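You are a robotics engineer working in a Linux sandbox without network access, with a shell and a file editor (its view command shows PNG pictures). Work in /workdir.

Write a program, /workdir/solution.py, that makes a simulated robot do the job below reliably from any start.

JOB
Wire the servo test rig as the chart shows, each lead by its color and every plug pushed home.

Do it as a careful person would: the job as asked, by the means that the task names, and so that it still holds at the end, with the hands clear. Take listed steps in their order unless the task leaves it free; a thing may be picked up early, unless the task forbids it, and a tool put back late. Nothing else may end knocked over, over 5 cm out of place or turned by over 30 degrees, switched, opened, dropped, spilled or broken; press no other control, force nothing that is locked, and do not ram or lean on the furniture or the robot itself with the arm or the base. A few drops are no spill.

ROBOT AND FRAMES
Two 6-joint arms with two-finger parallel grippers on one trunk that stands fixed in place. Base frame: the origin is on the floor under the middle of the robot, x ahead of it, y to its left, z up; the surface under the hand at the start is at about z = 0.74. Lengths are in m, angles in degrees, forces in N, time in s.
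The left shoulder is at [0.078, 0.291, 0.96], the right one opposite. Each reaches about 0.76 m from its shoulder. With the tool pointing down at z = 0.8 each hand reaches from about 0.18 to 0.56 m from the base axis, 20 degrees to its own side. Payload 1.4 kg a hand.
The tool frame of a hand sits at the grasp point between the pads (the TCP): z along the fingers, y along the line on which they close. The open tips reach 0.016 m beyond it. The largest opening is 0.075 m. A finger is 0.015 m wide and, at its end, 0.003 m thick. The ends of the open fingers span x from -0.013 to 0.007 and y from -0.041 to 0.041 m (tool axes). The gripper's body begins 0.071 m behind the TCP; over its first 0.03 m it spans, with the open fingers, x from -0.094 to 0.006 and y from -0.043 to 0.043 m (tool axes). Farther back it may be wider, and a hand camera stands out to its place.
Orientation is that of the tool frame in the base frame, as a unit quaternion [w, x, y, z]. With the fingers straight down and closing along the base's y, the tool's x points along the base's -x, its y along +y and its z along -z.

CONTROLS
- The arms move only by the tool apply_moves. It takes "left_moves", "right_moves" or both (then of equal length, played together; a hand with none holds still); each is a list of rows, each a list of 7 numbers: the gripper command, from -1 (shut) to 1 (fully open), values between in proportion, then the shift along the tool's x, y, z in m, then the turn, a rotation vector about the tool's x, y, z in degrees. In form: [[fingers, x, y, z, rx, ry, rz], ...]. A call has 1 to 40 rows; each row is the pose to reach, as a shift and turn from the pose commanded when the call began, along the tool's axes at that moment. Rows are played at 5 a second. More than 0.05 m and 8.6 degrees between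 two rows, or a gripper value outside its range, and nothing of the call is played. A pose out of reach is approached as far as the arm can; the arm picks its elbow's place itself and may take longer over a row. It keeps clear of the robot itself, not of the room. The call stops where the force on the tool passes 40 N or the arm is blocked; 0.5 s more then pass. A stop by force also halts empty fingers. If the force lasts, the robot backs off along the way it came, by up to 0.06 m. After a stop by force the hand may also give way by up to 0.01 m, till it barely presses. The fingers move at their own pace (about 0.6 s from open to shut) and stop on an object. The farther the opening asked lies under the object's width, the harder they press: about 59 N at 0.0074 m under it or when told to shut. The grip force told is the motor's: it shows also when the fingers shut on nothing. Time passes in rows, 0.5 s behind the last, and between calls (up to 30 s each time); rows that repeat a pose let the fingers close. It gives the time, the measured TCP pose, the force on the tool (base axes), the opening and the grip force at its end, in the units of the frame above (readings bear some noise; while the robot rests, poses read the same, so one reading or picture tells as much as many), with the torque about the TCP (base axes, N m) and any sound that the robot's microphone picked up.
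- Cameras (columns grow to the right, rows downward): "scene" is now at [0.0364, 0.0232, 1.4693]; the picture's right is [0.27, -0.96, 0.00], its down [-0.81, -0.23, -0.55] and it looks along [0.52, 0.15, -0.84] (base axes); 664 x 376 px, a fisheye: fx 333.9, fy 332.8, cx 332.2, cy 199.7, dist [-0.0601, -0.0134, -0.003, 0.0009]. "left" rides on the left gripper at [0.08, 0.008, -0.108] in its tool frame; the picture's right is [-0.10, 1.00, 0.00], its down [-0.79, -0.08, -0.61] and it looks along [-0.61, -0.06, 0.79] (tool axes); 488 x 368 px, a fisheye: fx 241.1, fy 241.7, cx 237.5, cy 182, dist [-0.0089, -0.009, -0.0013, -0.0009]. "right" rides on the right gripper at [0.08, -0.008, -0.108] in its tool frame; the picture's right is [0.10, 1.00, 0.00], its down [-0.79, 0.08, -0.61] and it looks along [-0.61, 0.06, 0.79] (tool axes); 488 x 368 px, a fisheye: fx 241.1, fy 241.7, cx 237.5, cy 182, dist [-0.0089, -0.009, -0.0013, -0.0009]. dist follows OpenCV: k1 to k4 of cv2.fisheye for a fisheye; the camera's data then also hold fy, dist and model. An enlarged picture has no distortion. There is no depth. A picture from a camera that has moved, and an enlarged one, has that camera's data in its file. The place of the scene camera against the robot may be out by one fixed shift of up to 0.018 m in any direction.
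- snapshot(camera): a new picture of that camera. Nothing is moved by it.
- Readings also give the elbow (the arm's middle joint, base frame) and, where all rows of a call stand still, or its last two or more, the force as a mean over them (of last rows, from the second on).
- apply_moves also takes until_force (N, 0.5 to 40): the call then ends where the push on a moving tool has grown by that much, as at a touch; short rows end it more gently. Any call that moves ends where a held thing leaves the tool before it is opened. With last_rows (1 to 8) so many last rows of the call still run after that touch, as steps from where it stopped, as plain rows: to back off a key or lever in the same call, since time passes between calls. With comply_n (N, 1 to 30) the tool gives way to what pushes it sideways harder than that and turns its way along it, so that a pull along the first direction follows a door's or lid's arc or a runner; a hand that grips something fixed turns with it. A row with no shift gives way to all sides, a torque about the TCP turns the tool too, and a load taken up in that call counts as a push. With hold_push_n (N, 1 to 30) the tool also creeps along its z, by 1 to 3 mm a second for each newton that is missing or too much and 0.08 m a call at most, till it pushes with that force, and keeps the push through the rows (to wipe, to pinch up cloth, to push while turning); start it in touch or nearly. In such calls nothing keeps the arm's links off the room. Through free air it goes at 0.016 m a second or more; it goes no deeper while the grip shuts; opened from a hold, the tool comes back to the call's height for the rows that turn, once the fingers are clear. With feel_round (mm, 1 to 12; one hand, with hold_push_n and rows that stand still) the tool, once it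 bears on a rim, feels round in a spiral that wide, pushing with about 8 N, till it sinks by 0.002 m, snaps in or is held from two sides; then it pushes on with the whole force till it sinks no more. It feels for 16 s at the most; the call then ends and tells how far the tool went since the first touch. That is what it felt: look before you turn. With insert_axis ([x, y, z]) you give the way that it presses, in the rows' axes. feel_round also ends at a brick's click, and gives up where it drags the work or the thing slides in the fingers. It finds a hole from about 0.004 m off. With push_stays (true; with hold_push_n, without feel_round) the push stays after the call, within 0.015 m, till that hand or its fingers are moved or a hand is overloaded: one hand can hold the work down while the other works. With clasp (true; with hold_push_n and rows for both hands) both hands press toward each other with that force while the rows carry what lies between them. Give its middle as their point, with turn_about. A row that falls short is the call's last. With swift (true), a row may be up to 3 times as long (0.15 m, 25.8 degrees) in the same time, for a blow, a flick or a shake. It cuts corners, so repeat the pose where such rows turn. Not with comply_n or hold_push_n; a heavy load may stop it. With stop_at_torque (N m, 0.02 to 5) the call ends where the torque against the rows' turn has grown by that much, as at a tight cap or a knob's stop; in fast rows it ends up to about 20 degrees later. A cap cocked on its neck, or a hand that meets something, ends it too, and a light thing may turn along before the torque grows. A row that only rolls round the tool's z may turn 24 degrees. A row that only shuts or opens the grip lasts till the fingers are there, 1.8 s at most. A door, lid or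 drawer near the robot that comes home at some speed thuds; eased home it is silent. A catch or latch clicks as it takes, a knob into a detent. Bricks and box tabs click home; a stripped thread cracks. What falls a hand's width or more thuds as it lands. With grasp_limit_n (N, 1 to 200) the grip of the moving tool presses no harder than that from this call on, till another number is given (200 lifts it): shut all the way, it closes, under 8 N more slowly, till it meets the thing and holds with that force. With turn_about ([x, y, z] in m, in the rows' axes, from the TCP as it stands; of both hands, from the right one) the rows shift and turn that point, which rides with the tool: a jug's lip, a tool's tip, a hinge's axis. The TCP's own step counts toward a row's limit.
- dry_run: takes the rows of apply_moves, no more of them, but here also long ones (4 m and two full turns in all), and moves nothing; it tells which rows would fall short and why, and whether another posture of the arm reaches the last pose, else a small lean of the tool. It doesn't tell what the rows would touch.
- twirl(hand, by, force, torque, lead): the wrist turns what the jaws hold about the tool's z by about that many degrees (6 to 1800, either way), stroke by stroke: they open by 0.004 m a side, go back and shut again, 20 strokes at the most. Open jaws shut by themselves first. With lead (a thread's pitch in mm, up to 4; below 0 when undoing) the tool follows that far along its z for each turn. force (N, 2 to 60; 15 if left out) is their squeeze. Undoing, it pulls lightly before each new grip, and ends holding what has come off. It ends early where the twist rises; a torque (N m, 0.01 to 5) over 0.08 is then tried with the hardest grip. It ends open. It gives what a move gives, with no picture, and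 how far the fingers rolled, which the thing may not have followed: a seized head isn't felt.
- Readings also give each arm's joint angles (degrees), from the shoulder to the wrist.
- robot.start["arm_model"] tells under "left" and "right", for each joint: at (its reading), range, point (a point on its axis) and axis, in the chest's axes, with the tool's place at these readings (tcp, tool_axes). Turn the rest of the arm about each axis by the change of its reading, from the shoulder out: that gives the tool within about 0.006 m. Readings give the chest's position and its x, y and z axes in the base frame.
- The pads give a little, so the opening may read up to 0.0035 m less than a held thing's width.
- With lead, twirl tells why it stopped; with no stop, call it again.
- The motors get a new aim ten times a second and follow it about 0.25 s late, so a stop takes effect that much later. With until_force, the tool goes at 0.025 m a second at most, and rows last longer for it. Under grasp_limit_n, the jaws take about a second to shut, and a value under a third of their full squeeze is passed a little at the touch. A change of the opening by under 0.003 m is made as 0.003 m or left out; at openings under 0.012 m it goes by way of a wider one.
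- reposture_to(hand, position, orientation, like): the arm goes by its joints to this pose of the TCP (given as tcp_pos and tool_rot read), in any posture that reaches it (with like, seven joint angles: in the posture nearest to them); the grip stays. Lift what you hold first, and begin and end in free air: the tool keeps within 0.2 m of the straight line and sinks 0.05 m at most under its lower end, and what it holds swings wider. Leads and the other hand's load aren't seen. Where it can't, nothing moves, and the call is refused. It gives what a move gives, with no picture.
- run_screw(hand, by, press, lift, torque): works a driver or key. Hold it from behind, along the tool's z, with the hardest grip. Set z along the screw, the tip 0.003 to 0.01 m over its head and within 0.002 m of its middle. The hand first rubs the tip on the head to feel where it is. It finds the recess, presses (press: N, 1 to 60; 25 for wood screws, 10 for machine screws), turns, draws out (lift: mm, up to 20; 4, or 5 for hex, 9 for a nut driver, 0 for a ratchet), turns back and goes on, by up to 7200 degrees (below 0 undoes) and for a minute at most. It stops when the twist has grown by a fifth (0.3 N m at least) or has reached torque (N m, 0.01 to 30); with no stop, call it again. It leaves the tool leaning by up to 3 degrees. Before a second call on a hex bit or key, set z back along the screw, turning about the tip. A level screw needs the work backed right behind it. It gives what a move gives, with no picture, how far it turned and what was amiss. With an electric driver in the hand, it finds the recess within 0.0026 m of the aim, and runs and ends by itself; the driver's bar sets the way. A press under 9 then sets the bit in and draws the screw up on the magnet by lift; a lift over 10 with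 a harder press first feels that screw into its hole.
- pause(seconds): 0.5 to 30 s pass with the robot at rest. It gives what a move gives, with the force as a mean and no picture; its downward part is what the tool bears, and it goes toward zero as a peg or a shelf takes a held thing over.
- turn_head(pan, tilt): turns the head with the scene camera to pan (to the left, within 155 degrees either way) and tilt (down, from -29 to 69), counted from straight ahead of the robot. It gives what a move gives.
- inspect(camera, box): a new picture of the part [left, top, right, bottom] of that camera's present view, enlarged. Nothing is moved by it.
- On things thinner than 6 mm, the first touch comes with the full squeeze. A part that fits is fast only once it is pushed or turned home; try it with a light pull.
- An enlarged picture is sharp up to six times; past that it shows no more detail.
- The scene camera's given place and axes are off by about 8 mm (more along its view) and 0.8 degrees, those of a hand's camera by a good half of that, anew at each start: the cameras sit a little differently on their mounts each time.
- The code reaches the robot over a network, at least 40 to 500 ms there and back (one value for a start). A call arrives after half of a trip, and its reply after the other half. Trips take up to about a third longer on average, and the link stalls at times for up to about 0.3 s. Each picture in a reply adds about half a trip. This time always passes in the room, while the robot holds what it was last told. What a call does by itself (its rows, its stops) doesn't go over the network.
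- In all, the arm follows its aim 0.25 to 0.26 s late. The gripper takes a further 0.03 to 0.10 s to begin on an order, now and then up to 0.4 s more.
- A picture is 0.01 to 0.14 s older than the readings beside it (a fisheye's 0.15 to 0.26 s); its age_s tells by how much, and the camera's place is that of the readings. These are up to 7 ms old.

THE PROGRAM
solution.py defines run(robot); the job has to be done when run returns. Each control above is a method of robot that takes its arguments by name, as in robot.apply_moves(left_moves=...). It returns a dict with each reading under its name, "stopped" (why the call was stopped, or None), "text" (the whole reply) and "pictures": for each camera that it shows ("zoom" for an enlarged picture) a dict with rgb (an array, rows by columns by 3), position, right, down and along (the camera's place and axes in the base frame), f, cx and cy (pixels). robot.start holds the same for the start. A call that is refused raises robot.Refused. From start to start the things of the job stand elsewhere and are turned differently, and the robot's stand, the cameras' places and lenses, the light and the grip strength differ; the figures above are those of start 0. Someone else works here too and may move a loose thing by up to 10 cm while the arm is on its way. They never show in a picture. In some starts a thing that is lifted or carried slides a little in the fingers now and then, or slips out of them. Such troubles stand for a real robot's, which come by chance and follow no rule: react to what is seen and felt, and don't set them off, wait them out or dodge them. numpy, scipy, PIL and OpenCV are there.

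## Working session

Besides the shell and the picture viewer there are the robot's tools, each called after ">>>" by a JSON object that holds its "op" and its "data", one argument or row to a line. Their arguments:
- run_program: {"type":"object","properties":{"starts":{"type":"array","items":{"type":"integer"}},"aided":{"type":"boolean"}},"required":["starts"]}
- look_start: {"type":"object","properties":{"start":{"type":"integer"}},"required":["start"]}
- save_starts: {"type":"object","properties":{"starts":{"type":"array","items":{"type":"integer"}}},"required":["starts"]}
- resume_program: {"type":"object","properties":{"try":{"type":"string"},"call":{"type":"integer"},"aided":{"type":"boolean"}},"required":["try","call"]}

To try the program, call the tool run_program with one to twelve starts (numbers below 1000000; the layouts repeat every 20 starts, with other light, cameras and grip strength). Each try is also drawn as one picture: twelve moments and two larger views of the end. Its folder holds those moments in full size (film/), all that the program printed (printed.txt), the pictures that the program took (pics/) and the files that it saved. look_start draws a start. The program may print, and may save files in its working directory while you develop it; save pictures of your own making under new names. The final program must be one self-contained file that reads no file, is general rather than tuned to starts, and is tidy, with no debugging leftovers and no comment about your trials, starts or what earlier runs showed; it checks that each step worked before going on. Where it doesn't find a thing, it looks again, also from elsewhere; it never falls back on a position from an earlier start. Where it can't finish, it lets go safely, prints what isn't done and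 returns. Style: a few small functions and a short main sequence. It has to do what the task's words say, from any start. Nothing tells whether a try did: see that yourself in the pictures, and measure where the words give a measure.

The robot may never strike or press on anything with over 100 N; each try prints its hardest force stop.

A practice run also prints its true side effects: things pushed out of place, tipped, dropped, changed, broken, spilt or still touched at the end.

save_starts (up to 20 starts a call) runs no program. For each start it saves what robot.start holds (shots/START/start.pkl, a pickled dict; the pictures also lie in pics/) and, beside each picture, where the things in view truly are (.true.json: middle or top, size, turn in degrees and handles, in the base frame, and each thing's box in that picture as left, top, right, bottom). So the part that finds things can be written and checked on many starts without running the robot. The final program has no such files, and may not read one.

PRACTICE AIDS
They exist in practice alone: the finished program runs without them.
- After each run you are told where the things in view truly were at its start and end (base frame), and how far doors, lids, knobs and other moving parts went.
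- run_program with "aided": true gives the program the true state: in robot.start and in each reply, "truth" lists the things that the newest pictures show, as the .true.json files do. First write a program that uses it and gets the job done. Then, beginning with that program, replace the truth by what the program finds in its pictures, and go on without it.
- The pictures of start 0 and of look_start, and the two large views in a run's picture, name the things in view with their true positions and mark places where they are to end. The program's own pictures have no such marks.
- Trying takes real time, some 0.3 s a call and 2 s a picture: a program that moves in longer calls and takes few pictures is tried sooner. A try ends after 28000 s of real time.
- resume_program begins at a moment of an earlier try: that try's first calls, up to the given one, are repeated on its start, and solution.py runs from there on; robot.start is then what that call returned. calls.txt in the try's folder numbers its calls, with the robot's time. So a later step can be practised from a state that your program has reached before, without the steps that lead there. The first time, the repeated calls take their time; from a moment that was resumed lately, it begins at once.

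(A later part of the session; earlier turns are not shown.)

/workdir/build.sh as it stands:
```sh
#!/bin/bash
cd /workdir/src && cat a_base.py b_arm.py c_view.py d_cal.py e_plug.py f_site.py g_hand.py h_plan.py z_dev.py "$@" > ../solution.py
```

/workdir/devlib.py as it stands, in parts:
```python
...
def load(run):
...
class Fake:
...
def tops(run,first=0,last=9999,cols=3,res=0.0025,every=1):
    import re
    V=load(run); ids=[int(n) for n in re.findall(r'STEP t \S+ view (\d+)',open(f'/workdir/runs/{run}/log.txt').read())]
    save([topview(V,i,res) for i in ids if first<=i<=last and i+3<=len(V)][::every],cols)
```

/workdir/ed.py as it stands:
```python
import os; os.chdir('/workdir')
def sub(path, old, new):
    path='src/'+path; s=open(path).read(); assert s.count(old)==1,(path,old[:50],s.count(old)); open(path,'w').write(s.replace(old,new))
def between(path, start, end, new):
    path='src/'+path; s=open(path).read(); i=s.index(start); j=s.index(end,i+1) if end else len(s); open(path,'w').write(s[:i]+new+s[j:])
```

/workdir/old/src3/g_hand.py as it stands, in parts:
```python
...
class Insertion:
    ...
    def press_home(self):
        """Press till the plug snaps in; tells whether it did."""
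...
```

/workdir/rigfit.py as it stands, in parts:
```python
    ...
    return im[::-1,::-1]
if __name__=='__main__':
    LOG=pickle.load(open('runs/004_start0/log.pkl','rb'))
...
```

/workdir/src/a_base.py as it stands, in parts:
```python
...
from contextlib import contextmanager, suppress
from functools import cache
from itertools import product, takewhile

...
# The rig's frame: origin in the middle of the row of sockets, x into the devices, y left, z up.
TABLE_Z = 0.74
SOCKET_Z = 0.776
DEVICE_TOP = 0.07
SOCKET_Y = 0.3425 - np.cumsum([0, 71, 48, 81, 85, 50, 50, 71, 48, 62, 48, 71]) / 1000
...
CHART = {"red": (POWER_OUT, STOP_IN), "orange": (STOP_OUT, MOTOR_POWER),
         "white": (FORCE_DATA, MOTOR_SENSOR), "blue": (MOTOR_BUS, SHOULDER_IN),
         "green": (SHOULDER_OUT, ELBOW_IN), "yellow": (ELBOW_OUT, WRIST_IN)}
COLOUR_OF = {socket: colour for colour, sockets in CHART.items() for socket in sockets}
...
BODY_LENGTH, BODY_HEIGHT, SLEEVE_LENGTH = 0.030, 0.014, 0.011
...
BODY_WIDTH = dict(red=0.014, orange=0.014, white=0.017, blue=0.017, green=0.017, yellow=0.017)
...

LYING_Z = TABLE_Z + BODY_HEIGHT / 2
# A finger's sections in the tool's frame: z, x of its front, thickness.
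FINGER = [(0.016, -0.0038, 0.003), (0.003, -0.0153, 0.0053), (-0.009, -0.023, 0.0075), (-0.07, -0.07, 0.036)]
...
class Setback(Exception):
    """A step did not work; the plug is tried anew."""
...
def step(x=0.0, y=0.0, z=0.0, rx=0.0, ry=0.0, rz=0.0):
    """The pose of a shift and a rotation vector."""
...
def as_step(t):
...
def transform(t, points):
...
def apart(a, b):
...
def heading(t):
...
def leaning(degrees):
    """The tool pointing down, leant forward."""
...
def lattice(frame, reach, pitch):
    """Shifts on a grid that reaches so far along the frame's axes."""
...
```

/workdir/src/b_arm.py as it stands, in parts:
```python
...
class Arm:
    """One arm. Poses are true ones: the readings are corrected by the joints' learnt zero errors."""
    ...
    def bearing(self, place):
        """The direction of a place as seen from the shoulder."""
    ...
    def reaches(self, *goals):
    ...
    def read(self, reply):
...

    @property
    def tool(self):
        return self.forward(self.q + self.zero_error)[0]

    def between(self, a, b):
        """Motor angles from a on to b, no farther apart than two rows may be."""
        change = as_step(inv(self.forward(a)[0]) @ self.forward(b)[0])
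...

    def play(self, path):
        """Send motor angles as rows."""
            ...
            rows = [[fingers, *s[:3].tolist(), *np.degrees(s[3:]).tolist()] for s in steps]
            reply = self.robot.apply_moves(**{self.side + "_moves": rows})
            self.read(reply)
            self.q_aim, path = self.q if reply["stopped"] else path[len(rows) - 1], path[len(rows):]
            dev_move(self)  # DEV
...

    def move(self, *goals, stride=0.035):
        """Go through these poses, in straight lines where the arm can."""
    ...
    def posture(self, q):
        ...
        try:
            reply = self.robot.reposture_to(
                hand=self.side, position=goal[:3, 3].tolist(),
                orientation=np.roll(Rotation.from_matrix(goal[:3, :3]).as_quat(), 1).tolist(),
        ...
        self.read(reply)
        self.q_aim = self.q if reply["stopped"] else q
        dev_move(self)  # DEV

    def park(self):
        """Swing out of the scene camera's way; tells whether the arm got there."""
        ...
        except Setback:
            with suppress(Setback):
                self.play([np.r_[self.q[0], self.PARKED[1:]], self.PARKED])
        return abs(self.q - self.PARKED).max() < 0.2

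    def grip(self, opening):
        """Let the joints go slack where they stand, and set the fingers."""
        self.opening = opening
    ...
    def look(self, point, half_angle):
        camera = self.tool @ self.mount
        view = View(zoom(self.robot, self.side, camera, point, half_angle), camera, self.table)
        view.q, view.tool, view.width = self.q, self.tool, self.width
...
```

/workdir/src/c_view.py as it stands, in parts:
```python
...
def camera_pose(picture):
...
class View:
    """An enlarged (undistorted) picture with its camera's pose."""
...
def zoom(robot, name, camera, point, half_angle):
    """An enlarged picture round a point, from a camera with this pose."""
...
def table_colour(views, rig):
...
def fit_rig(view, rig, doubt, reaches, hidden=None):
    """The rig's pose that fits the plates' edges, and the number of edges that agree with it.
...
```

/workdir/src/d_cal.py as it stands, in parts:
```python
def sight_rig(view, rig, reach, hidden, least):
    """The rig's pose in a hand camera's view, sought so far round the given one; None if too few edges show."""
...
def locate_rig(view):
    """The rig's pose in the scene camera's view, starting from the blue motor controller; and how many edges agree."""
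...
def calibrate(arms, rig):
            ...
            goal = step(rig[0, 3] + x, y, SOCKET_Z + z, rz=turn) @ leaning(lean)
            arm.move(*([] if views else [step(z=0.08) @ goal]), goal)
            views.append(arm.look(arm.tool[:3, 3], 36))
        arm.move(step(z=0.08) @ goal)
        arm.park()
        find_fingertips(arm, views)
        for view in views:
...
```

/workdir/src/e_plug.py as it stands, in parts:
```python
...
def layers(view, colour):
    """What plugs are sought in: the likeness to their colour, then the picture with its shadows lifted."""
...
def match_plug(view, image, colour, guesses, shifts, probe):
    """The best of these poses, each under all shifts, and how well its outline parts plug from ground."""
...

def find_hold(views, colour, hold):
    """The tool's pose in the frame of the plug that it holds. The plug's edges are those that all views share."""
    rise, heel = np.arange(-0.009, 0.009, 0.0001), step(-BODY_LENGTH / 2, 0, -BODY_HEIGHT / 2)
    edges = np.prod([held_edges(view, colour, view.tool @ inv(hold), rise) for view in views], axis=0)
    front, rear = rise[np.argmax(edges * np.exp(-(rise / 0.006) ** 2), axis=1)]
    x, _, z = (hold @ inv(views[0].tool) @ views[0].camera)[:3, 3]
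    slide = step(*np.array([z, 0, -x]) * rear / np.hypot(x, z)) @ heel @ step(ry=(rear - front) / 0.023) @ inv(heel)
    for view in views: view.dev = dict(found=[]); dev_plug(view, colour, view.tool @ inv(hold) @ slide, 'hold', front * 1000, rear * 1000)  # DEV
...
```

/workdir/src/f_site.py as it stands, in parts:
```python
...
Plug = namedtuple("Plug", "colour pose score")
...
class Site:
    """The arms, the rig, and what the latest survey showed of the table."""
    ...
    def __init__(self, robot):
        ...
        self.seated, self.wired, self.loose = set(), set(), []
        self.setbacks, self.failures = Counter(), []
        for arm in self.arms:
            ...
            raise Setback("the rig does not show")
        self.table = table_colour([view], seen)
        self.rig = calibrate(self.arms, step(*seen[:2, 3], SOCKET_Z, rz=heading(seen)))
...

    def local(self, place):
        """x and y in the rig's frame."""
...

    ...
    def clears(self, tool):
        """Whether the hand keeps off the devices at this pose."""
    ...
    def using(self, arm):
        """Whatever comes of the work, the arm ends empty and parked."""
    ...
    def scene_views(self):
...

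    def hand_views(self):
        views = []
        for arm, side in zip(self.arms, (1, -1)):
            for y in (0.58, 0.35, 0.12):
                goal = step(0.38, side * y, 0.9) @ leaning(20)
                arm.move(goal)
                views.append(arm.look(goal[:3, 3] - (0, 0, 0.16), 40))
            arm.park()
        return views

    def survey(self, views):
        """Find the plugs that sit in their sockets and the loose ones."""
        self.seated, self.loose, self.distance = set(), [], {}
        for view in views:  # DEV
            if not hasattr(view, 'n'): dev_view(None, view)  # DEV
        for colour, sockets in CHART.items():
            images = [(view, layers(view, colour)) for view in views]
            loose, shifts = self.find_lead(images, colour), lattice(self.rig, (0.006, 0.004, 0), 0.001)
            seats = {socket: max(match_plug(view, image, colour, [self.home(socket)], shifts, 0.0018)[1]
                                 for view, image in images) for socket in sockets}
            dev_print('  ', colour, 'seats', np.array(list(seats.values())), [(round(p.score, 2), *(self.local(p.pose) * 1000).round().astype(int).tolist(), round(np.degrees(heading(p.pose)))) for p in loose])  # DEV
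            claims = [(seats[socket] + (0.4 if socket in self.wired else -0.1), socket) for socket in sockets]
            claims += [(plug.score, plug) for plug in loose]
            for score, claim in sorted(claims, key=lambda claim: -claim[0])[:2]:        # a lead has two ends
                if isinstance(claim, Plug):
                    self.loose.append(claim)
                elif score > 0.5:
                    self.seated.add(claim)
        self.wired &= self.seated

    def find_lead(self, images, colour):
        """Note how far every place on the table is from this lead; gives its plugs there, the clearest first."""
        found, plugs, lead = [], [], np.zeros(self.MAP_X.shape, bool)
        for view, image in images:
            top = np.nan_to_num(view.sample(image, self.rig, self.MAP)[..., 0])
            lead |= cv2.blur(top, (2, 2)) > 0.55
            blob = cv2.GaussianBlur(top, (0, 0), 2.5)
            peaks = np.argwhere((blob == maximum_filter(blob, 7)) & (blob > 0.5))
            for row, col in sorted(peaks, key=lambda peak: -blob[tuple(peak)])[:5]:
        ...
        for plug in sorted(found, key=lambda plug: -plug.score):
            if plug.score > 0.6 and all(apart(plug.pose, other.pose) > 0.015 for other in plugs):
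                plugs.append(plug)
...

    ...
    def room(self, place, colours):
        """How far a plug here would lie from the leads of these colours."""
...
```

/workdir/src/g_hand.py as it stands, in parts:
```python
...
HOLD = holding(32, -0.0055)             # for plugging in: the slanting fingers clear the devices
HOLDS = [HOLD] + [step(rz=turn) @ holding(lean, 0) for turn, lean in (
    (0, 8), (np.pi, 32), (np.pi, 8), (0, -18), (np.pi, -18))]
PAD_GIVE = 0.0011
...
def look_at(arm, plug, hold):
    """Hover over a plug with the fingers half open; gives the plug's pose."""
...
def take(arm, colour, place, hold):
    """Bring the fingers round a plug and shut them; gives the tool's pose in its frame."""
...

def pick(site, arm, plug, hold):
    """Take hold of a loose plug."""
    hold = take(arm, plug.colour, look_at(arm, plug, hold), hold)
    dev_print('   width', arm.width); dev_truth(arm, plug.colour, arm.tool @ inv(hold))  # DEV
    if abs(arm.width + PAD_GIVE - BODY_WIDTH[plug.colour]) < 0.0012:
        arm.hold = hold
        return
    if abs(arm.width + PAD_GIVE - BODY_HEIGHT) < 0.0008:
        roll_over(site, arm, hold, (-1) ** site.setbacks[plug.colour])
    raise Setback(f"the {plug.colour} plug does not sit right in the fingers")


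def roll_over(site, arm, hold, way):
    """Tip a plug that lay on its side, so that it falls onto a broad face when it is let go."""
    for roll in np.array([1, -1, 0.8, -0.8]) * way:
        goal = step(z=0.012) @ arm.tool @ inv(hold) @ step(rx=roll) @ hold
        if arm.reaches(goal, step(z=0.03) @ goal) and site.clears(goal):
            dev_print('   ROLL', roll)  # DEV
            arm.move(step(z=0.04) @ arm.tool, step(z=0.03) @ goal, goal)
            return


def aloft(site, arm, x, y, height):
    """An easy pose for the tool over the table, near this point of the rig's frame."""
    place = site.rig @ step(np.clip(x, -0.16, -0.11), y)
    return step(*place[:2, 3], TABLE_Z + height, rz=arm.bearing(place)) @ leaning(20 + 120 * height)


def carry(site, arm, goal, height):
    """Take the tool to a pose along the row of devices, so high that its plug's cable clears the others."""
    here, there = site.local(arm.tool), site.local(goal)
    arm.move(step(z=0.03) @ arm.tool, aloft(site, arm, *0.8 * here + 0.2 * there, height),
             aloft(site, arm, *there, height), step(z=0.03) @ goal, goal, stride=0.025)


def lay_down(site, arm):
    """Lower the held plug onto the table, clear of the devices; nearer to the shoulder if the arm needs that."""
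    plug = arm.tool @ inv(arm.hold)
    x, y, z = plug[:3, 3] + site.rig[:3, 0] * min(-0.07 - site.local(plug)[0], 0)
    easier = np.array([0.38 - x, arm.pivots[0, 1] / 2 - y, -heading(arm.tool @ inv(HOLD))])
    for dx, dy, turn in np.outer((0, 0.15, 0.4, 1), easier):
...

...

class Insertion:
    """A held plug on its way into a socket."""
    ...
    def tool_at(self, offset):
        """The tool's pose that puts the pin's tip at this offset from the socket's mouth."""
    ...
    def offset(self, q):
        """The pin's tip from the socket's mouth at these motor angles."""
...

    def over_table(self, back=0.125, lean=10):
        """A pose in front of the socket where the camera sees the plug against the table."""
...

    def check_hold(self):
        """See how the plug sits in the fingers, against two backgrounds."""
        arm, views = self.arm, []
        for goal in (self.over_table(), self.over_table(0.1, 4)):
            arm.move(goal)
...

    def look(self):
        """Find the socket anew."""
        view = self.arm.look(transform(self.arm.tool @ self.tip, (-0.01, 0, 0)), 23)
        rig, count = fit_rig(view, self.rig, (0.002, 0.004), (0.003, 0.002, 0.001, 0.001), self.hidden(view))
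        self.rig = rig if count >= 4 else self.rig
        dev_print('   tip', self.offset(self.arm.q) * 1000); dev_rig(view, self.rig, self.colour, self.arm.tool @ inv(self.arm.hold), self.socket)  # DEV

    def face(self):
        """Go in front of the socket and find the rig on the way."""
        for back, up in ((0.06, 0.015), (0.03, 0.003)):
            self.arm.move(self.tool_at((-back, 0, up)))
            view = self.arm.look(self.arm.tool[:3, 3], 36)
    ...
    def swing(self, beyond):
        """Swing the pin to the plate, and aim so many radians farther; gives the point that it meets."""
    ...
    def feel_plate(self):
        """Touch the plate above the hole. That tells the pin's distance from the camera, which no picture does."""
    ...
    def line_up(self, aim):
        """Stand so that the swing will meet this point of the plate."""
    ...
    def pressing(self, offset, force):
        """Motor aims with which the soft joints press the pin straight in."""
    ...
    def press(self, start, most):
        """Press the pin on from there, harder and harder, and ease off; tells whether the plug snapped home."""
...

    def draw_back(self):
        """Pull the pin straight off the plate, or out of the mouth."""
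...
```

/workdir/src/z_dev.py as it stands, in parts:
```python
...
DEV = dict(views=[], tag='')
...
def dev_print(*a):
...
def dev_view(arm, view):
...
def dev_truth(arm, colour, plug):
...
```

```bash
cd /workdir && cat > tmp/e.py <<'E'
from ed import *
# ---- arm
sub('b_arm.py', '''        camera = self.tool @ self.mount
        view = View(zoom(''', '''        """A picture from the hand's camera, once the arm is at rest."""
        self.read(self.robot.pause(seconds=0.5))
        camera = self.tool @ self.mount
        view = View(zoom(''')
sub('b_arm.py', '''            reply = self.robot.apply_moves(**{self.side + "_moves": rows})
            self.read(reply)
''', '''            reply = self.call(self.robot.apply_moves, **{self.side + "_moves": rows})
''')
between('b_arm.py', '''        try:
            reply = self.robot.reposture_to(''', '''        self.q_aim = self.q if reply["stopped"] else q''', '''        reply = self.call(self.robot.reposture_to, hand=self.side, position=goal[:3, 3].tolist(),
                          orientation=np.roll(Rotation.from_matrix(goal[:3, :3]).as_quat(), 1).tolist(),
                          like=np.insert(np.degrees(q), 2, 0).tolist())
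''')
sub('b_arm.py', '''        self.read(self.robot.pause(seconds=0.5))
''', '''        self.call(self.robot.pause, seconds=0.5)
''')
sub('b_arm.py', '''    @property
    def tool(self):''', '''    def call(self, control, **arguments):
        try:
            reply = control(**arguments)
        except self.robot.Refused as refusal:
            raise Setback(str(refusal))
        self.read(reply)
        return reply

    @property
    def tool(self):''')
# ---- calibration
between('d_cal.py', '''            arm.move(*([] if views''', '''        arm.park()
        find_fingertips''', '''            with suppress(Setback):
                arm.move(*([] if views else [step(z=0.08) @ goal]), goal)
            views.append(arm.look(arm.tool[:3, 3], 36))
        with suppress(Setback):
            arm.move(step(z=0.08) @ goal)
''')
# ---- site
between('f_site.py', '''        self.setbacks, self.failures = Counter(), []''', '''        self.table = table_colour([view], seen)''', '''        self.setbacks, self.failures, self.begun = Counter(), [], None
        for arm in self.arms:
            arm.park()
        for pan, tilt, least in ((8, 60, 95), (20, 56, 90), (-4, 56, 85), (8, 60, 60)):
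            robot.turn_head(pan=pan, tilt=tilt)
            picture = robot.inspect(camera="scene", box=[140, 50, 520, 320])["pictures"]["zoom"]
            view = View(picture, camera_pose(picture), None)
            dev_view(None, view)  # DEV
            seen, count = locate_rig(view)
            if count >= least:
                break
        else:
            raise Setback("the rig does not show")
''')
between('f_site.py', '''    def hand_views(self):''', '''    def find_lead(''', '''    def hand_views(self):
        views = []
        for arm, side in zip(self.arms, (1, -1)):
            for y in (0.58, 0.35, 0.12):
                goal = step(0.38, side * y, 0.9) @ leaning(20)
                with suppress(Setback):
                    arm.move(goal)
                views.append(arm.look(goal[:3, 3] - (0, 0, 0.16), 40))
            arm.park()
        return views

    def survey(self, views):
        """Find the plugs that sit in their sockets and the loose ones."""
        self.seated, self.loose, self.distance = set(), [], {}
        for view in views:  # DEV
            if not hasattr(view, 'n'): dev_view(None, view)  # DEV
        for colour, sockets in CHART.items():
            images = [(view, layers(view, colour)) for view in views]
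            claims = [(plug.score, plug) for plug in self.find_lead(images, colour)]
            claims += [(self.seat(images, socket), socket) for socket in sockets]
            dev_print('  ', colour, 'seats', DEV.pop('seats'), [(round(p.score, 2), *(self.local(p.pose) * 1000).round().astype(int).tolist(), round(np.degrees(heading(p.pose)))) for _, p in claims[:-2]])  # DEV
            for score, claim in sorted(claims, key=lambda claim: -claim[0])[:2]:        # a lead has two ends
                if isinstance(claim, Plug):
                    self.loose.append(claim)
                elif score > 0.5:
                    self.seated.add(claim)

    def seat(self, images, socket):
        """How sure it is that a plug sits in this socket. One that stands out of it counts as wired no longer."""
        shifts = lattice(self.rig, (0.008, 0.004, 0), 0.001) - 0.006 * self.rig[:3, 0]
        place, score = max((match_plug(view, image, COLOUR_OF[socket], [self.home(socket)], shifts, 0.0018)
                            for view, image in images), key=lambda match: match[1])
        DEV.setdefault('seats', []).append((round(float(score), 2), round(self.local(place)[0] * 1000 + 15)))  # DEV
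        if score > 0.6 and self.local(place)[0] < -BODY_LENGTH / 2 - 0.0045:
            self.wired.discard(socket)
        return score + (0.4 if socket in self.wired and score > 0.45 else -0.1)

''')
sub('f_site.py', '''            if plug.score > 0.6 and all(apart(plug.pose, other.pose) > 0.015 for other in plugs):''',
'''            new = all(apart(plug.pose, other.pose) > 0.015 for other in plugs)
            if new and plug.score > 0.6 and self.local(plug.pose)[0] > TABLE_EDGE:''')
sub('a_base.py', '''TABLE_Z = 0.74
''', '''TABLE_Z, TABLE_EDGE = 0.74, -0.29
''')
sub('a_base.py', '''from functools import cache''', '''from functools import cache, partial''')
sub('a_base.py', '''LYING_Z = TABLE_Z + BODY_HEIGHT / 2
''', '''HEEL = np.array([-BODY_LENGTH / 2, 0, -BODY_HEIGHT / 2])
LYING_Z = TABLE_Z + BODY_HEIGHT / 2
''')
sub('e_plug.py', '''    rise, heel = np.arange(-0.009, 0.009, 0.0001), step(-BODY_LENGTH / 2, 0, -BODY_HEIGHT / 2)
''', '''    rise = np.arange(-0.009, 0.009, 0.0001)
''')
sub('e_plug.py', ''' @ heel @ step(ry=(rear - front) / 0.023) @ inv(heel)''', ''' @ nodding((rear - front) / 0.023)''')
sub('e_plug.py', '''def find_hold(''', '''def nodding(angle):
    """A plug's turn about its rear lower edge, the pin going down."""
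    heel = step(-BODY_LENGTH / 2, 0, -BODY_HEIGHT / 2)
    return heel @ step(ry=angle) @ inv(heel)


def find_hold(''')
sub('a_base.py', '''HEEL = np.array([-BODY_LENGTH / 2, 0, -BODY_HEIGHT / 2])
''', '')
# ---- hand
between('g_hand.py', '''def pick(site''', '''def lay_down(''', '''def pick(site, arm, plug, hold):
    """Take hold of a loose plug."""
    arm.hold = take(arm, plug.colour, look_at(arm, plug, hold), hold)
    dev_print('   width', arm.width); dev_truth(arm, plug.colour, arm.tool @ inv(arm.hold))  # DEV
    if abs(arm.width + PAD_GIVE - BODY_WIDTH[plug.colour]) < 0.0012:
        return
    if abs(arm.width + PAD_GIVE - BODY_HEIGHT) < 0.0008:
        roll_over(site, arm, (-1) ** site.setbacks[plug.colour])
    arm.hold = None
    raise Setback(f"the {plug.colour} plug does not sit right in the fingers")


def roll_over(site, arm, way):
    """Tip a plug that lay on its side, so that it falls onto a broad face when it is let go."""
    plug = arm.tool @ inv(arm.hold)
    x, y = site.local(plug)
    place = (site.rig @ step(np.clip(x, -0.15, -0.09), y))[:2, 3]
    for roll, turn in product(np.array([1.1, 0.85, -1.1, -0.85]) * way, (0, 0.3, -0.3, 0.6, -0.6, 1, -1)):
        level = step(*place, LYING_Z + 0.014, rz=heading(plug) + turn)
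        goal = level @ step(rx=roll) @ arm.hold
        if arm.reaches(goal, step(z=0.03) @ goal) and site.clears(goal):
            dev_print('   ROLL', roll, turn)  # DEV
            arm.move(step(z=0.04) @ arm.tool, step(z=0.03) @ level @ arm.hold, step(z=0.03) @ goal, goal)
            return


def aloft(site, arm, x, y, height):
    """An easy pose for the tool over the table, near this point of the rig's frame."""
    place = site.rig @ step(np.clip(x, -0.16, -0.085), y)
    return step(*place[:2, 3], TABLE_Z + height, rz=arm.bearing(place)) @ leaning(20 + 120 * height)


def carry(site, arm, goal, height):
    """Take the tool to a pose along the row of devices, so high that its plug's cable clears the others."""
    (x0, y0), (x1, y1) = site.local(arm.tool), site.local(goal)
    way = [(0.8 * x0 + 0.2 * x1, 0.8 * y0 + 0.2 * y1, height), (x1, y1, height)]
    if height > 0.15:                   # the other end is dragged along: keep it away from the table's edge
        way = [(0, 0.8 * y0 + 0.2 * y1, height), (0, y1, min(height, 0.25)), (0, y1, 0.12)]
    arm.move(step(z=0.03) @ arm.tool, *(aloft(site, arm, *point) for point in way), step(z=0.03) @ goal, goal,
             stride=0.025)


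''')
between('g_hand.py', '''    def look(self):''', '''    def face(self):''', '''    def look(self):
        """Find the socket anew."""
        view = self.arm.look(transform(self.arm.tool @ self.tip, (-0.01, 0, 0)), 23)
        hidden = self.hidden(view)
        rig, count = fit_rig(view, self.rig, (0.002, 0.004), (0.003, 0.002, 0.001, 0.001), hidden)
        better = sight_rig(view, self.rig, 0.005, hidden, max(count, 4) + 4)
        if better is not None: dev_print('   BETTER', as_step(inv(rig @ step(y=SOCKET_Y[self.socket])) @ better @ step(y=SOCKET_Y[self.socket])) * U)  # DEV
        self.rig = better if better is not None else rig if count >= 4 else self.rig
        dev_print('   tip', self.offset(self.arm.q) * 1000); dev_rig(view, self.rig, self.colour, self.arm.tool @ inv(self.arm.hold), self.socket)  # DEV

''')
between('g_hand.py', '''    def draw_back(self):''', None, '''    def press_home(self, start):
        """Press; where the pin sticks in the hole, it tells how the plug is tilted: set that right and press again."""
        if self.press(start, 26):
            return True
        for _ in range(2):
            if self.depth < 0.003:
                break
            self.arm.hold = nodding(-np.clip(self.offset(self.arm.q)[2] / 0.035, -0.08, 0.08)) @ self.arm.hold
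            if self.press(self.offset(self.arm.q), 30):
                return True
        return False

    def draw_back(self):
        """Pull the pin straight off the plate, or out of the socket."""
        x, y, z = self.offset(self.arm.q)
        pulls = [(0.004, 4), (0.01, 8)] + [(0.01, 14), (0.015, 14)] * (x > 0.003) + [(0.02, 8)]
        self.arm.play([self.pressing((x - back, y, z), -force) for back, force in pulls])
        self.arm.move(self.tool_at((-0.05, y, z + 0.01)))


def plug_in(site, arm, socket, height):
    """Put the held plug into a socket, till it snaps home."""
    job = Insertion(site, arm, socket)
    site.wired.discard(socket)
    carry(site, arm, job.over_table(), height)
    for aim in ((0, 0.0003), (0, 0.0003), (0, 0.0018), (0, -0.0012)):
        job.check_hold()
        job.face()
        job.feel_plate()
        job.line_up(aim)
        if job.press_home(job.swing(0.3 * job.SWING)):
            site.wired.add(socket)
            arm.hold = None
            return
        job.draw_back()
    raise Setback(f"the {job.colour} plug does not go in")


def pull_out(site, arm, socket):
    """Take hold of a plug that sits in its socket short of home, and draw it out."""
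    job = Insertion(site, arm, socket)
    place = look_at(arm, Plug(job.colour, site.home(socket) @ step(x=-0.004), 1), HOLD)
    if np.any(abs(as_step(inv(site.home(socket)) @ place)) > (0.018, 0.007, 0.01, 0.3, 0.3, 0.2)):
        raise Setback(f"the {job.colour} plug is not in its socket")
    arm.hold = take(arm, job.colour, place, step(x=-0.001) @ HOLD)
    job.look()
    job.draw_back()
''')
E
python3 tmp/e.py
cat > src/h_plan.py <<'E'


# ---------------------------------------------------------------- what to do next

def ends_of(site, colour):
    """This lead's loose plugs from left to right."""
    return sorted((plug for plug in site.loose if plug.colour == colour), key=lambda plug: -site.local(plug.pose)[1])


def sides_of(site, plugs):
    return np.array([site.local(plug.pose)[1] for plug in plugs])


def in_front(sides, sockets):
    """Whether what spans these y would end up under a lead between these sockets."""
    ends = SOCKET_Y[list(sockets)]
    return np.max(sides) > ends.min() - 0.035 and np.min(sides) < ends.max() + 0.035


def failed(site, plug):
    """How often it has failed to move this plug from where it lies."""
    return sum(other.colour == plug.colour and apart(other.pose, plug.pose) < 0.02 for other in site.failures)


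def untouched(site):
    """The leads that lie on the table with neither end in a socket."""
    return [colour for colour in CHART if ends_of(site, colour) and not site.seated & set(CHART[colour])]


def in_the_way(site, colour):
    """The leads to clear away before this one is begun."""
    return [other for other in untouched(site) if colour in untouched(site) and other != colour
            and in_front(sides_of(site, ends_of(site, other)), CHART[colour])
            and site.cleared[other] < 6 and all(failed(site, plug) < 3 for plug in ends_of(site, other))]


def outwards(site, colour):
    """1 for the leftmost of the untouched leads, -1 for the rightmost, else 0."""
    row = sorted(untouched(site), key=lambda other: sides_of(site, ends_of(site, other)).mean())
    return (colour == row[-1]) - (colour == row[0])


def can_hold(site, arm, place, hold):
    """Whether an arm can take a plug here, even if it lies a little otherwise than it seems to."""
    others = [step(*shift) @ place @ step(rz=turn) @ hold for shift, turn in (
        ((0, 0, 0.055), 0), ((-0.012, 0.005, 0), 0.1), ((-0.012, -0.005, 0), -0.1))]
    return site.clears(place @ hold) and arm.reaches(place @ hold, *others)


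def takers(site, socket):
    """The arms that can press a plug into this socket, the best first; after many setbacks, the other one."""
    home = site.home(socket)
    arms = [arm for arm in sorted(site.arms, key=lambda arm: abs(arm.bearing(home))) if arm.reaches(
        *(step(x, y, z) @ home @ HOLD for x, z in ((0.012, 0), (0, 0.055), (-0.08, 0.015)) for y in (-0.015, 0.015)))]
    return arms[::-1] if site.setbacks[COLOUR_OF[socket]] // 4 % 2 else arms


def free_spots(site, plug, cost_of):
    """Poses to lay this plug at, with their costs, the best first: on bare table and within its cable's reach."""
    others = [other.pose for other in site.loose if other is not plug]
    ends = [site.home(socket) for socket in site.seated & set(CHART[plug.colour])]
    spots = []
    for x, y, _ in lattice(np.eye(4), (0.06, 0.54, 0), 0.02):
        spot = site.rig @ step(x - 0.135, y, LYING_Z - SOCKET_Z)
        if all(apart(spot, other) > 0.05 for other in others) and all(apart(spot, end) < 0.3 for end in ends):
            cost = cost_of(spot) + 10 * max(0.03 - site.room(spot, set(CHART) - {plug.colour}), 0)
            cost += 3 * max(0.02 - site.room(spot, [plug.colour]), 0)
            spots += [(cost + 0.05 * abs(turn), spot @ step(rz=turn)) for turn in (0, 0.5, -0.5, 1, -1, 1.5, -1.5)]
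    return sorted(spots, key=lambda entry: entry[0])[:600]


def lift_for(site, plug, goal):
    """How high to carry a plug: just clear of the cables, or so that its partner trails, or hangs if it is unseen."""
    if site.seated & set(CHART[plug.colour]):
        return 0.1
    partners = [other for other in ends_of(site, plug.colour) if other is not plug]
    return 0.38 if not partners else 0.12 if apart(partners[0].pose, goal) < 0.25 else 0.25


def transfer(site, plug, cost_of, arms):
    """Lay a plug elsewhere, so that one of these arms can then pick it up for plugging in."""
    spots = [(cost, spot) for cost, spot in free_spots(site, plug, cost_of)
             if any(can_hold(site, arm, spot, HOLD) for arm in arms)]
    ways = []
    for arm, (rank, hold) in product(site.arms, enumerate(HOLDS)):
        if can_hold(site, arm, plug.pose, hold):
            reached = ((cost + 0.03 * rank + 0.03 * abs(arm.bearing(plug.pose)), arm, hold, spot)
                       for cost, spot in spots if can_hold(site, arm, spot, hold))
            ways += islice(reached, 1)
    if not ways:
        raise Setback(f"no hand can move the {plug.colour} plug")
    _, arm, hold, spot = sorted(ways, key=lambda way: way[0])[failed(site, plug) % len(ways)]
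    dev_print('TRANSFER', plug.colour, site.local(plug.pose) * 1000, '->', site.local(spot) * 1000, round(np.degrees(heading(spot))), arm.side, [h is hold for h in HOLDS].index(True), lift_for(site, plug, spot))  # DEV
    with site.using(arm):
        pick(site, arm, plug, hold)
        carry(site, arm, step(z=0.012) @ spot @ arm.hold, lift_for(site, plug, spot))


def near(site, y):
    """A cost for spots: how far they are from a handy place at this y."""
    return partial(apart, site.rig @ step(-0.095, y, LYING_Z - SOCKET_Z))


def put_aside(site, plug, y):
    site.cleared[plug.colour] += 1
    transfer(site, plug, near(site, y), site.arms)


def wire(site, plug, socket):
    """Bring a plug into its socket, or to where the socket's arm can take it."""
    site.begun, height = plug.colour, lift_for(site, plug, site.home(socket))
    for arm in takers(site, socket):
        if height < 0.3 and failed(site, plug) % 4 < 2 and can_hold(site, arm, plug.pose, HOLD):
            dev_print('WIRE', plug.colour, site.local(plug.pose) * 1000, '->', socket, arm.side, 'bearing', round(np.degrees(arm.bearing(site.home(socket)))), height)  # DEV
            with site.using(arm):
                pick(site, arm, plug, HOLD)
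                return plug_in(site, arm, socket, height)
    transfer(site, plug, near(site, SOCKET_Y[socket]), takers(site, socket))


def rewire(site, plug, socket):
    """Pull out a plug that is not home, and put it in anew."""
    site.failures.append(plug)
    for arm in takers(site, socket)[:1]:
        dev_print('PRESS', plug.colour, socket, arm.side)  # DEV
        with site.using(arm):
            pull_out(site, arm, socket)
            plug_in(site, arm, socket, 0.1)


def wiring(site, colour):
    """The step that takes a lead on. The end that has farther to go leads, so that the cable makes no loop."""
    sockets = [socket for socket in CHART[colour] if socket not in site.seated]
    ends = list(zip(ends_of(site, colour), sockets))
    trip = SOCKET_Y[sockets].mean() - sides_of(site, ends_of(site, colour)).mean()
    plug, socket = min(ends if trip > 0 else ends[::-1], key=lambda end: failed(site, end[0]) // 3)
    if len(sockets) > len(ends):
        rank = 5 + 3 * site.cleared[colour]
    else:
        rank = 0 if colour == site.begun or len(sockets) == 1 else 2 + abs(trip)
    return Step(rank, wire, plug, socket)


def clearing(site, colour, blocked):
    """The step that takes a lead out of another's way: the outermost to the table's end, any other just aside."""
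    plugs, sockets = ends_of(site, colour), CHART[blocked]
    way, middle = outwards(site, colour), SOCKET_Y[list(sockets)].mean()
    if way * middle > 0.1 and in_the_way(site, colour):
        rank, sockets = 1, [socket for other in untouched(site) for socket in CHART[other]]
    else:
        way = np.sign(sides_of(site, plugs).mean() - middle)
        rank = 3.5 + max(way * middle - way * sides_of(site, plugs)) - abs(middle) / 10
    edge = max(way * SOCKET_Y[list(sockets)])
    *outer, inner = plugs if way > 0 else plugs[::-1]
    if outer and way * sides_of(site, outer)[0] < edge + 0.1:
        return Step(rank, put_aside, outer[0], way * (edge + 0.13))
    return Step(rank, put_aside, inner, way * (edge + 0.065))


Step = namedtuple("Step", "rank action plug target")


def next_step(site):
    """The most pressing of the steps that are open; those that have failed before come later."""
    steps = [Step(0.5, rewire, Plug(COLOUR_OF[socket], site.home(socket), 1), socket)
             for socket in site.seated - site.wired]
    for colour in CHART:
        steps += [clearing(site, other, colour) for other in in_the_way(site, colour)]
        if ends_of(site, colour) and not in_the_way(site, colour):
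            steps.append(wiring(site, colour))
    steps = [one for one in steps if failed(site, one.plug) < 12]
    return min(steps, default=None,
               key=lambda one: one.rank + 3 * (failed(site, one.plug) // 4) + site.setbacks[one.plug.colour] // 4)


def wire_rig(site):
    """Look, take a step and look again, till every plug is home; gives the sockets where that is not so."""
    for count in range(90, -1, -1):
        dev_step(site)  # DEV
        site.survey(site.scene_views())
        if site.undone and next_step(site) is None:
            site.survey(site.hand_views())
        todo = next_step(site)
        if not site.undone or todo is None or count == 0:
            return site.undone
        try:
            todo.action(site, todo.plug, todo.target)
        except Setback as setback:
            dev_print('SETBACK', todo.plug.colour, setback)  # DEV
            site.setbacks[todo.plug.colour] += 1
            site.failures.append(todo.plug)
        if sum(site.setbacks.values()) > 14: return site.undone  # DEV


def run(robot):
    try:
        undone = wire_rig(Site(robot))
    except Setback as setback:
        print("Not done:", setback)
        return
    for socket in undone:
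        print(f"Not done: no {COLOUR_OF[socket]} plug is home in socket {socket + 1} from the left")
    if not undone:
        print("All twelve plugs have snapped home and are seen in their sockets.")
E
cat > tmp/e.py <<'E'
from ed import *
sub('a_base.py', 'from itertools import product, takewhile', 'from itertools import islice, product, takewhile')
sub('f_site.py', 'self.setbacks, self.failures, self.begun = Counter(), [], None', 'self.setbacks, self.cleared, self.failures, self.begun = Counter(), Counter(), [], None')
sub('f_site.py', '''    def local(self, place):''', '''    @property
    def undone(self):
        """The sockets whose plugs were not both heard to snap home and seen there."""
        return sorted(set(COLOUR_OF) - (self.wired & self.seated))

    def local(self, place):''')
E
python3 tmp/e.py; ./build.sh; python3 -c "import solution"
```

```text
(no output)
```

```bash
cd /workdir && cat > tmp/e.py <<'E'
from ed import *
sub('h_plan.py', '''    site.begun, height = plug.colour, lift_for(site, plug, site.home(socket))
    for arm in takers(site, socket):
        if height < 0.3 and failed(site, plug) % 4 < 2 and''', '''    height = lift_for(site, plug, site.home(socket))
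    at_once = failed(site, plug) % 4 < 2 and (height < 0.3 or site.begun == plug.colour)
    site.begun = plug.colour
    for arm in takers(site, socket):
        if at_once and''')
between('h_plan.py', '''    if len(sockets) > len(ends):''', '''    return Step(rank, wire''', '''    rank = 0 if colour == site.begun or len(sockets) == 1 else 2 + abs(trip) + 3 * (len(ends) == 1)
''')
E
python3 tmp/e.py; ./build.sh
cat > toy.py <<'E'
from devlib import *
import re,time
def site_of(run,first=None):
    k=int(run.split('start')[1]); V=load(run)
    ids=[int(n) for n in re.findall(r'STEP t \S+ view (\d+)',open(f'/workdir/runs/{run}/log.txt').read())]
    i=ids[0] if first is None else first
    s=Site.__new__(Site); r=Fake(k%20); s.robot=r; s.arms=[Arm(r,'left'),Arm(r,'right')]
    for a in s.arms: a.zero_error=[v for v in V if getattr(v,'side',None)==a.side][-1].zero
    s.seated,s.wired,s.loose=set(),set(),[]; s.setbacks,s.cleared,s.failures,s.begun=Counter(),Counter(),[],None
    s.rig=V[i].rig; s.survey(V[i:i+3]); return s
if __name__=='__main__':
  for run in sys.argv[1:]:
    s=site_of(run); out=[]; st={}
    def move(plug,place):
        s.loose=[p for p in s.loose if p is not plug]
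        for j,p in enumerate(s.loose):
            if p.colour==plug.colour and apart(p.pose,place)>0.24:
                d=(p.pose-place)[:3,3]; q=place[:3,3]+d/norm(d)*0.24; q[2]=LYING_Z; q[0]=s.rig[0,3]-0.15
                s.loose[j]=Plug(p.colour,step(*q,rz=np.sign(d[1])*0.7),1)
    def pick(site,arm,plug,hold): st['plug']=plug; arm.hold=hold; st['h']=[h is hold for h in HOLDS].index(True)
    def carry(site,arm,goal,h):
        p=st['plug']; spot=step(z=-0.012)@goal@inv(arm.hold); move(p,spot); s.loose.append(Plug(p.colour,spot,1))
        out.append('%s%d %s %d>%d,%d/%d'%(arm.side[0],st['h'],p.colour[0].upper(),s.local(p.pose)[1]*100,s.local(spot)[1]*100,s.local(spot)[0]*100,np.degrees(heading(spot))))
    def plug_in(site,arm,socket,h):
        p=st['plug']; move(p,s.home(socket)); s.seated.add(socket); s.wired.add(socket); out.append('%s:%s%d(%d)'%(arm.side[0],p.colour[0].upper(),socket,np.degrees(arm.bearing(s.home(socket)))))
    S.pick,S.carry,S.plug_in,S.let_go=pick,carry,plug_in,lambda *a:None
    t=time.time(); print(run,round(s.rig[1,3],2),len(s.loose),end=': ')
    for _ in range(40):
        n=next_step(s)
        if n is None: break
        try: n.action(s,n.plug,n.target)
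        except Setback as e: out.append('!'+n.plug.colour); s.setbacks[n.plug.colour]+=1; s.failures.append(n.plug)
    print('; '.join(out),'|',len(s.wired),'%.0fs'%(time.time()-t),flush=True)
E
(./py toy.py 020_start{0,1,2,3,4,5,6} > tmp/o1.txt 2>&1 &  ./py toy.py 020_start7 021_start{8,9,10,11,12,13} > tmp/o2.txt 2>&1; wait); cat tmp/o1.txt tmp/o2.txt
```

```text
Still running in the background as job /tmp/bash_jobs.1000/5717e473ccbc (pid 6197).
```

```bash
cd /workdir && cat tmp/o1.txt tmp/o2.txt; uptime
```

```text
020_start0 0.04 12: l1 B 28>48,-9/0; l0 B 24>40,-9/0; r0 W -34>-48,-9/0; r0 W -27>-40,-9/0; r:G8(21); r:G9(14); l:R0(10); l:R1(1); r:Y11(0); r:Y10(8); l:O2(-4); l:O4(-24); r0 W -40>10,-7/0; l:W3(-14); l:W5(-29); l:B7(-39); r:B6(33) | 12 117s
020_start1 -0.01 12: l0 B 36>48,-9/-1; l0 B 29>40,-9/-1; r0 W -37>-48,-9/-1; r0 W -30>-39,-9/-1; l:R0(3); l:R1(-5); r0 O -8>-3,-9/-1; r0 O -15>-9,-9/-1; r:G8(16); r:G9(8); r:Y11(-6); r:Y10(2); l:O2(-10); l:O4(-29); r0 W -39>16,-9/-1; l:W3(-20); r:W5(33); l0 B 40>-9,-13/-1; r:B7(21); r:B6(28) | 12 147s
020_start2 0.04 12: l0 B 33>48,-9/0; l1 B 27>40,-9/0; r1 W -27>-48,-9/0; r0 W -25>-40,-9/0; r:G8(22); r:G9(15); l:R0(10); l:R1(1); r:Y11(0); r:Y10(9); l:O2(-4); l:O4(-24); r0 W -40>12,-15/0; l:W3(-14); l:W5(-29); l:B7(-39); r:B6(34) | 12 84s
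020_start3 0.15 12: l0 B 36>48,-9/0; l0 B 29>42,-9/0; r0 W -38>-48,-9/0; r0 W -32>-41,-9/0; l:R0(23); l:R1(15); r0 G -19>-15,-13/0; r0 G -24>-21,-7/0; l0 Y 2>-25,-13/0; r:Y11(13); r:Y10(22); l:O2(9); l:O4(-12); r:G9(27); r:G8(33); r0 W -41>6,-13/28; l:W3(-1); l:W5(-18); l:B7(-31); l:B6(-24) | 12 124s
020_start7 0.16 12: l0 B 34>48,-9/2; l0 B 27>40,-9/2; r0 W -34>-48,-9/2; r0 W -27>-39,-9/2; l:R0(25); l:R1(17); l0 O -12>-9,-15/2; l:G8(-33); r:G9(27); l0 Y 4>-33,-9/-26; r:Y11(14); r:Y10(22); l:O2(11); l:O4(-10); r0 W -39>0,-9/2; l:W3(0); l:W5(-16); l:B7(-29); l:B6(-21) | 12 149s
021_start8 0.14 12: l0 B 34>48,-9/-1; l0 B 28>40,-9/-1; r0 W -38>-48,-9/-1; r0 W -32>-41,-9/-1; r1 G -22>-19,-9/-1; r:G9(26); r1 G -15>-17,-9/-1; r:G8(32); l:R0(22); l:R1(13); r:Y11(12); r:Y10(21); l:O2(7); l:O4(-13); l:B7(-32); l:B6(-25); r0 W -41>12,-17/56; l:W3(-2); l:W5(-19) | 12 132s
021_start9 0.15 12: l1 B 36>48,-9/0; l1 B 29>40,-9/0; r0 W -35>-48,-9/0; r0 W -29>-39,-9/0; r:G9(27); r:G8(33); l:R0(24); l:R1(15); r:Y11(14); r:Y10(22); l:O2(9); l:O4(-11); r0 W -39>6,-15/28; l:W3(0); l:W5(-17); l:B7(-30); l:B6(-23) | 12 87s
021_start10 0.05 12: l0 B 37>48,-9/0; l0 B 30>42,-9/0; r1 W -35>-48,-9/0; r0 W -30>-39,-9/0; r:G8(22); r:G9(15); l:R0(11); l:R1(2); r:Y11(0); r:Y10(9); l:O2(-3); l:O4(-23); r0 W -39>16,-9/58; l:W3(-13); l:W5(-28); l:B7(-39); l:B6(-33) | 12 88s
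 06:00:11 up  5:59,  0 users,  load average: 2.00, 1.78, 1.25
```

```bash
cd /workdir && sleep 200; cat tmp/o1.txt tmp/o2.txt | grep -E "start(4|5|6|11|12|13) "; kill -- -$(cat /tmp/bash_jobs.1000/5717e473ccbc/pid) 2>/dev/null
cat > tmp/e.py <<'E'
from ed import *
between('g_hand.py', '''    def over_table(self''', '''    def check_hold(self):''', '')
sub('g_hand.py', '''class Insertion:''', '''def over_table(site, arm, socket):
    """Two poses in front of a socket where the camera sees a held plug against the table."""
    places = [(site.home(socket) @ step(-back, 0, 0.04), lean) for back, lean in ((0.125, 10), (0.1, 4))]
    return [step(*place[:3, 3], rz=arm.bearing(place) / 2) @ leaning(lean) for place, lean in places]


class Insertion:''')
sub('g_hand.py', '''(self.over_table(), self.over_table(0.1, 4)):''', '''over_table(self.site, arm, self.socket):''')
sub('g_hand.py', '''job.over_table(), height)''', '''over_table(site, arm, socket)[0], height)''')
between('h_plan.py', '''    arms = [arm for arm in sorted(site.arms''', '''    return arms[::-1]''', '''    needed = [step(x, y, z) @ home @ HOLD for x, z in ((0.012, 0), (0, 0.055), (-0.08, 0.015)) for y in (-0.01, 0.01)]
    arms = [arm for arm in site.arms if arm.reaches(*needed, *over_table(site, arm, socket))]
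    arms.sort(key=lambda arm: abs(arm.bearing(home)))
''')
between('h_plan.py', '''    spots = [(cost, spot) for cost, spot in free_spots''', '''    if not ways:''', '''    spots, ways = free_spots(site, plug, cost_of), []
    usable = cache(lambda index: any(can_hold(site, arm, spots[index][1], HOLD) for arm in arms))
    for arm, (rank, hold) in product(site.arms, enumerate(HOLDS)):
        if can_hold(site, arm, plug.pose, hold) and (rank < 2 or len(ways) <= failed(site, plug) or True):
            reached = ((cost + 0.03 * rank + 0.03 * abs(arm.bearing(plug.pose)), arm, hold, spot)
                       for index, (cost, spot) in enumerate(spots) if usable(index) and can_hold(site, arm, spot, hold))
            ways += islice(reached, 1)
''')
sub('h_plan.py', ''' and (rank < 2 or len(ways) <= failed(site, plug) or True)''', '')
E
python3 tmp/e.py; ./build.sh
cat > tmp/t.py <<'E'
from devlib import *
r=Fake(0); s=Site.__new__(Site); s.arms=[Arm(r,'left'),Arm(r,'right')]; s.setbacks=Counter()
rng=np.random.default_rng(0)
for x,y in product((0.47,0.52),(-0.01,0.05,0.1,0.15,0.21)):
    s.rig=step(x,y,SOCKET_Z)
    for a in s.arms: a.zero_error=np.radians(rng.normal(0,[.5,.5,.5,2,2,2]))
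    print(x,y,[''.join(a.side[0] for a in takers(s,k)) for k in range(12)])
E
./py tmp/t.py
```

```text
020_start4 0.2 12: l0 B 39>48,-9/1; l1 B 32>42,-9/1; r0 W -39>-48,-9/1; r0 W -32>-41,-9/1; l:G8(-32); r:G9(35); l1 R 19>36,-9/1; l:R0(32); l1 R 14>28,-9/1; l:R1(24); l0 Y 6>-35,-7/1; r:Y11(21); l1 Y -13>-27,-9/1; r:Y10(30); l1 O -1>24,-9/1; l:O2(18); l1 O 1>2,-11/1; l:O4(-5); r0 W -41>4,-15/58; l:W3(6); l1 W -7>2,-9/1; l:W5(-12); l:B7(-27); l1 B 12>-11,-9/1; l:B6(-19) | 12 158s
020_start5 0.06 12: l0 B 39>48,-9/1; l0 B 32>44,-13/1; r0 W -38>-48,-9/1; r0 W -32>-42,-9/1; r:G9(16); r:G8(23); l:R0(12); l:R1(3); r:Y11(1); r:Y10(10); l:O2(-2); l:O4(-22); r0 W -42>14,-11/30; l:W3(-13); l:W5(-28); l:B7(-38); l:B6(-32) | 12 81s
021_start11 0.19 12: l0 B 39>48,-9/0; l0 B 32>44,-13/0; r1 W -33>-48,-9/0; r1 W -26>-40,-9/0; r:G9(31); l:G8(-30); l:R0(27); l:R1(20); l0 Y 3>-33,-9/0; r:Y11(18); r:Y10(26); l:O2(14); l:O4(-6); r0 W -40>-1,-7/28; l:W3(4); l:W5(-12); l:B7(-25); l:B6(-18) | 12 118s
021_start12 0.14 12: l0 B 34>48,-9/0; l0 B 27>40,-9/0; r1 W -35>-48,-9/0; r0 W -30>-39,-9/0; r:G9(29); r:G8(35); l:R0(25); l:R1(16); l1 Y 2>-25,-9/0; r:Y11(14); r1 Y -12>-31,-11/0; r:Y10(23); l:O2(9); l1 O -1>6,-9/0; l:O4(-14); r0 W -39>6,-7/28; l:W3(-1); l1 W -7>0,-9/0; l:W5(-20); l:B7(-34); l1 B 12>-7,-11/0; r:B6(45) | 12 124s
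0.47 -0.01 ['l', 'l', 'l', 'l', 'lr', 'rl', 'rl', 'r', 'r', 'r', 'r', 'r']
0.47 0.05 ['l', 'l', 'l', 'l', 'l', 'lr', 'lr', 'rl', 'r', 'r', 'r', 'r']
0.47 0.1 ['l', 'l', 'l', 'l', 'l', 'l', 'lr', 'rl', 'rl', 'r', 'r', 'r']
0.47 0.15 ['l', 'l', 'l', 'l', 'l', 'l', 'l', 'lr', 'rl', 'rl', 'r', 'r']
0.47 0.21 ['l', 'l', 'l', 'l', 'l', 'l', 'l', 'lr', 'lr', 'rl', 'rl', 'r']
0.52 -0.01 ['l', 'l', 'l', 'l', 'lr', 'rl', 'rl', 'r', 'r', 'r', 'r', 'r']
0.52 0.05 ['l', 'l', 'l', 'l', 'l', 'lr', 'lr', 'r', 'r', 'r', 'r', 'r']
0.52 0.1 ['l', 'l', 'l', 'l', 'l', 'l', 'lr', 'rl', 'rl', 'r', 'r', 'r']
0.52 0.15 ['l', 'l', 'l', 'l', 'l', 'l', 'l', 'lr', 'rl', 'r', 'r', 'r']
0.52 0.21 ['l', 'l', 'l', 'l', 'l', 'l', 'l', 'l', 'lr', 'rl', 'rl', 'r']
```

```bash
cd /workdir && cp solution.py old/sol_023.py
```

```text
(no output)
```

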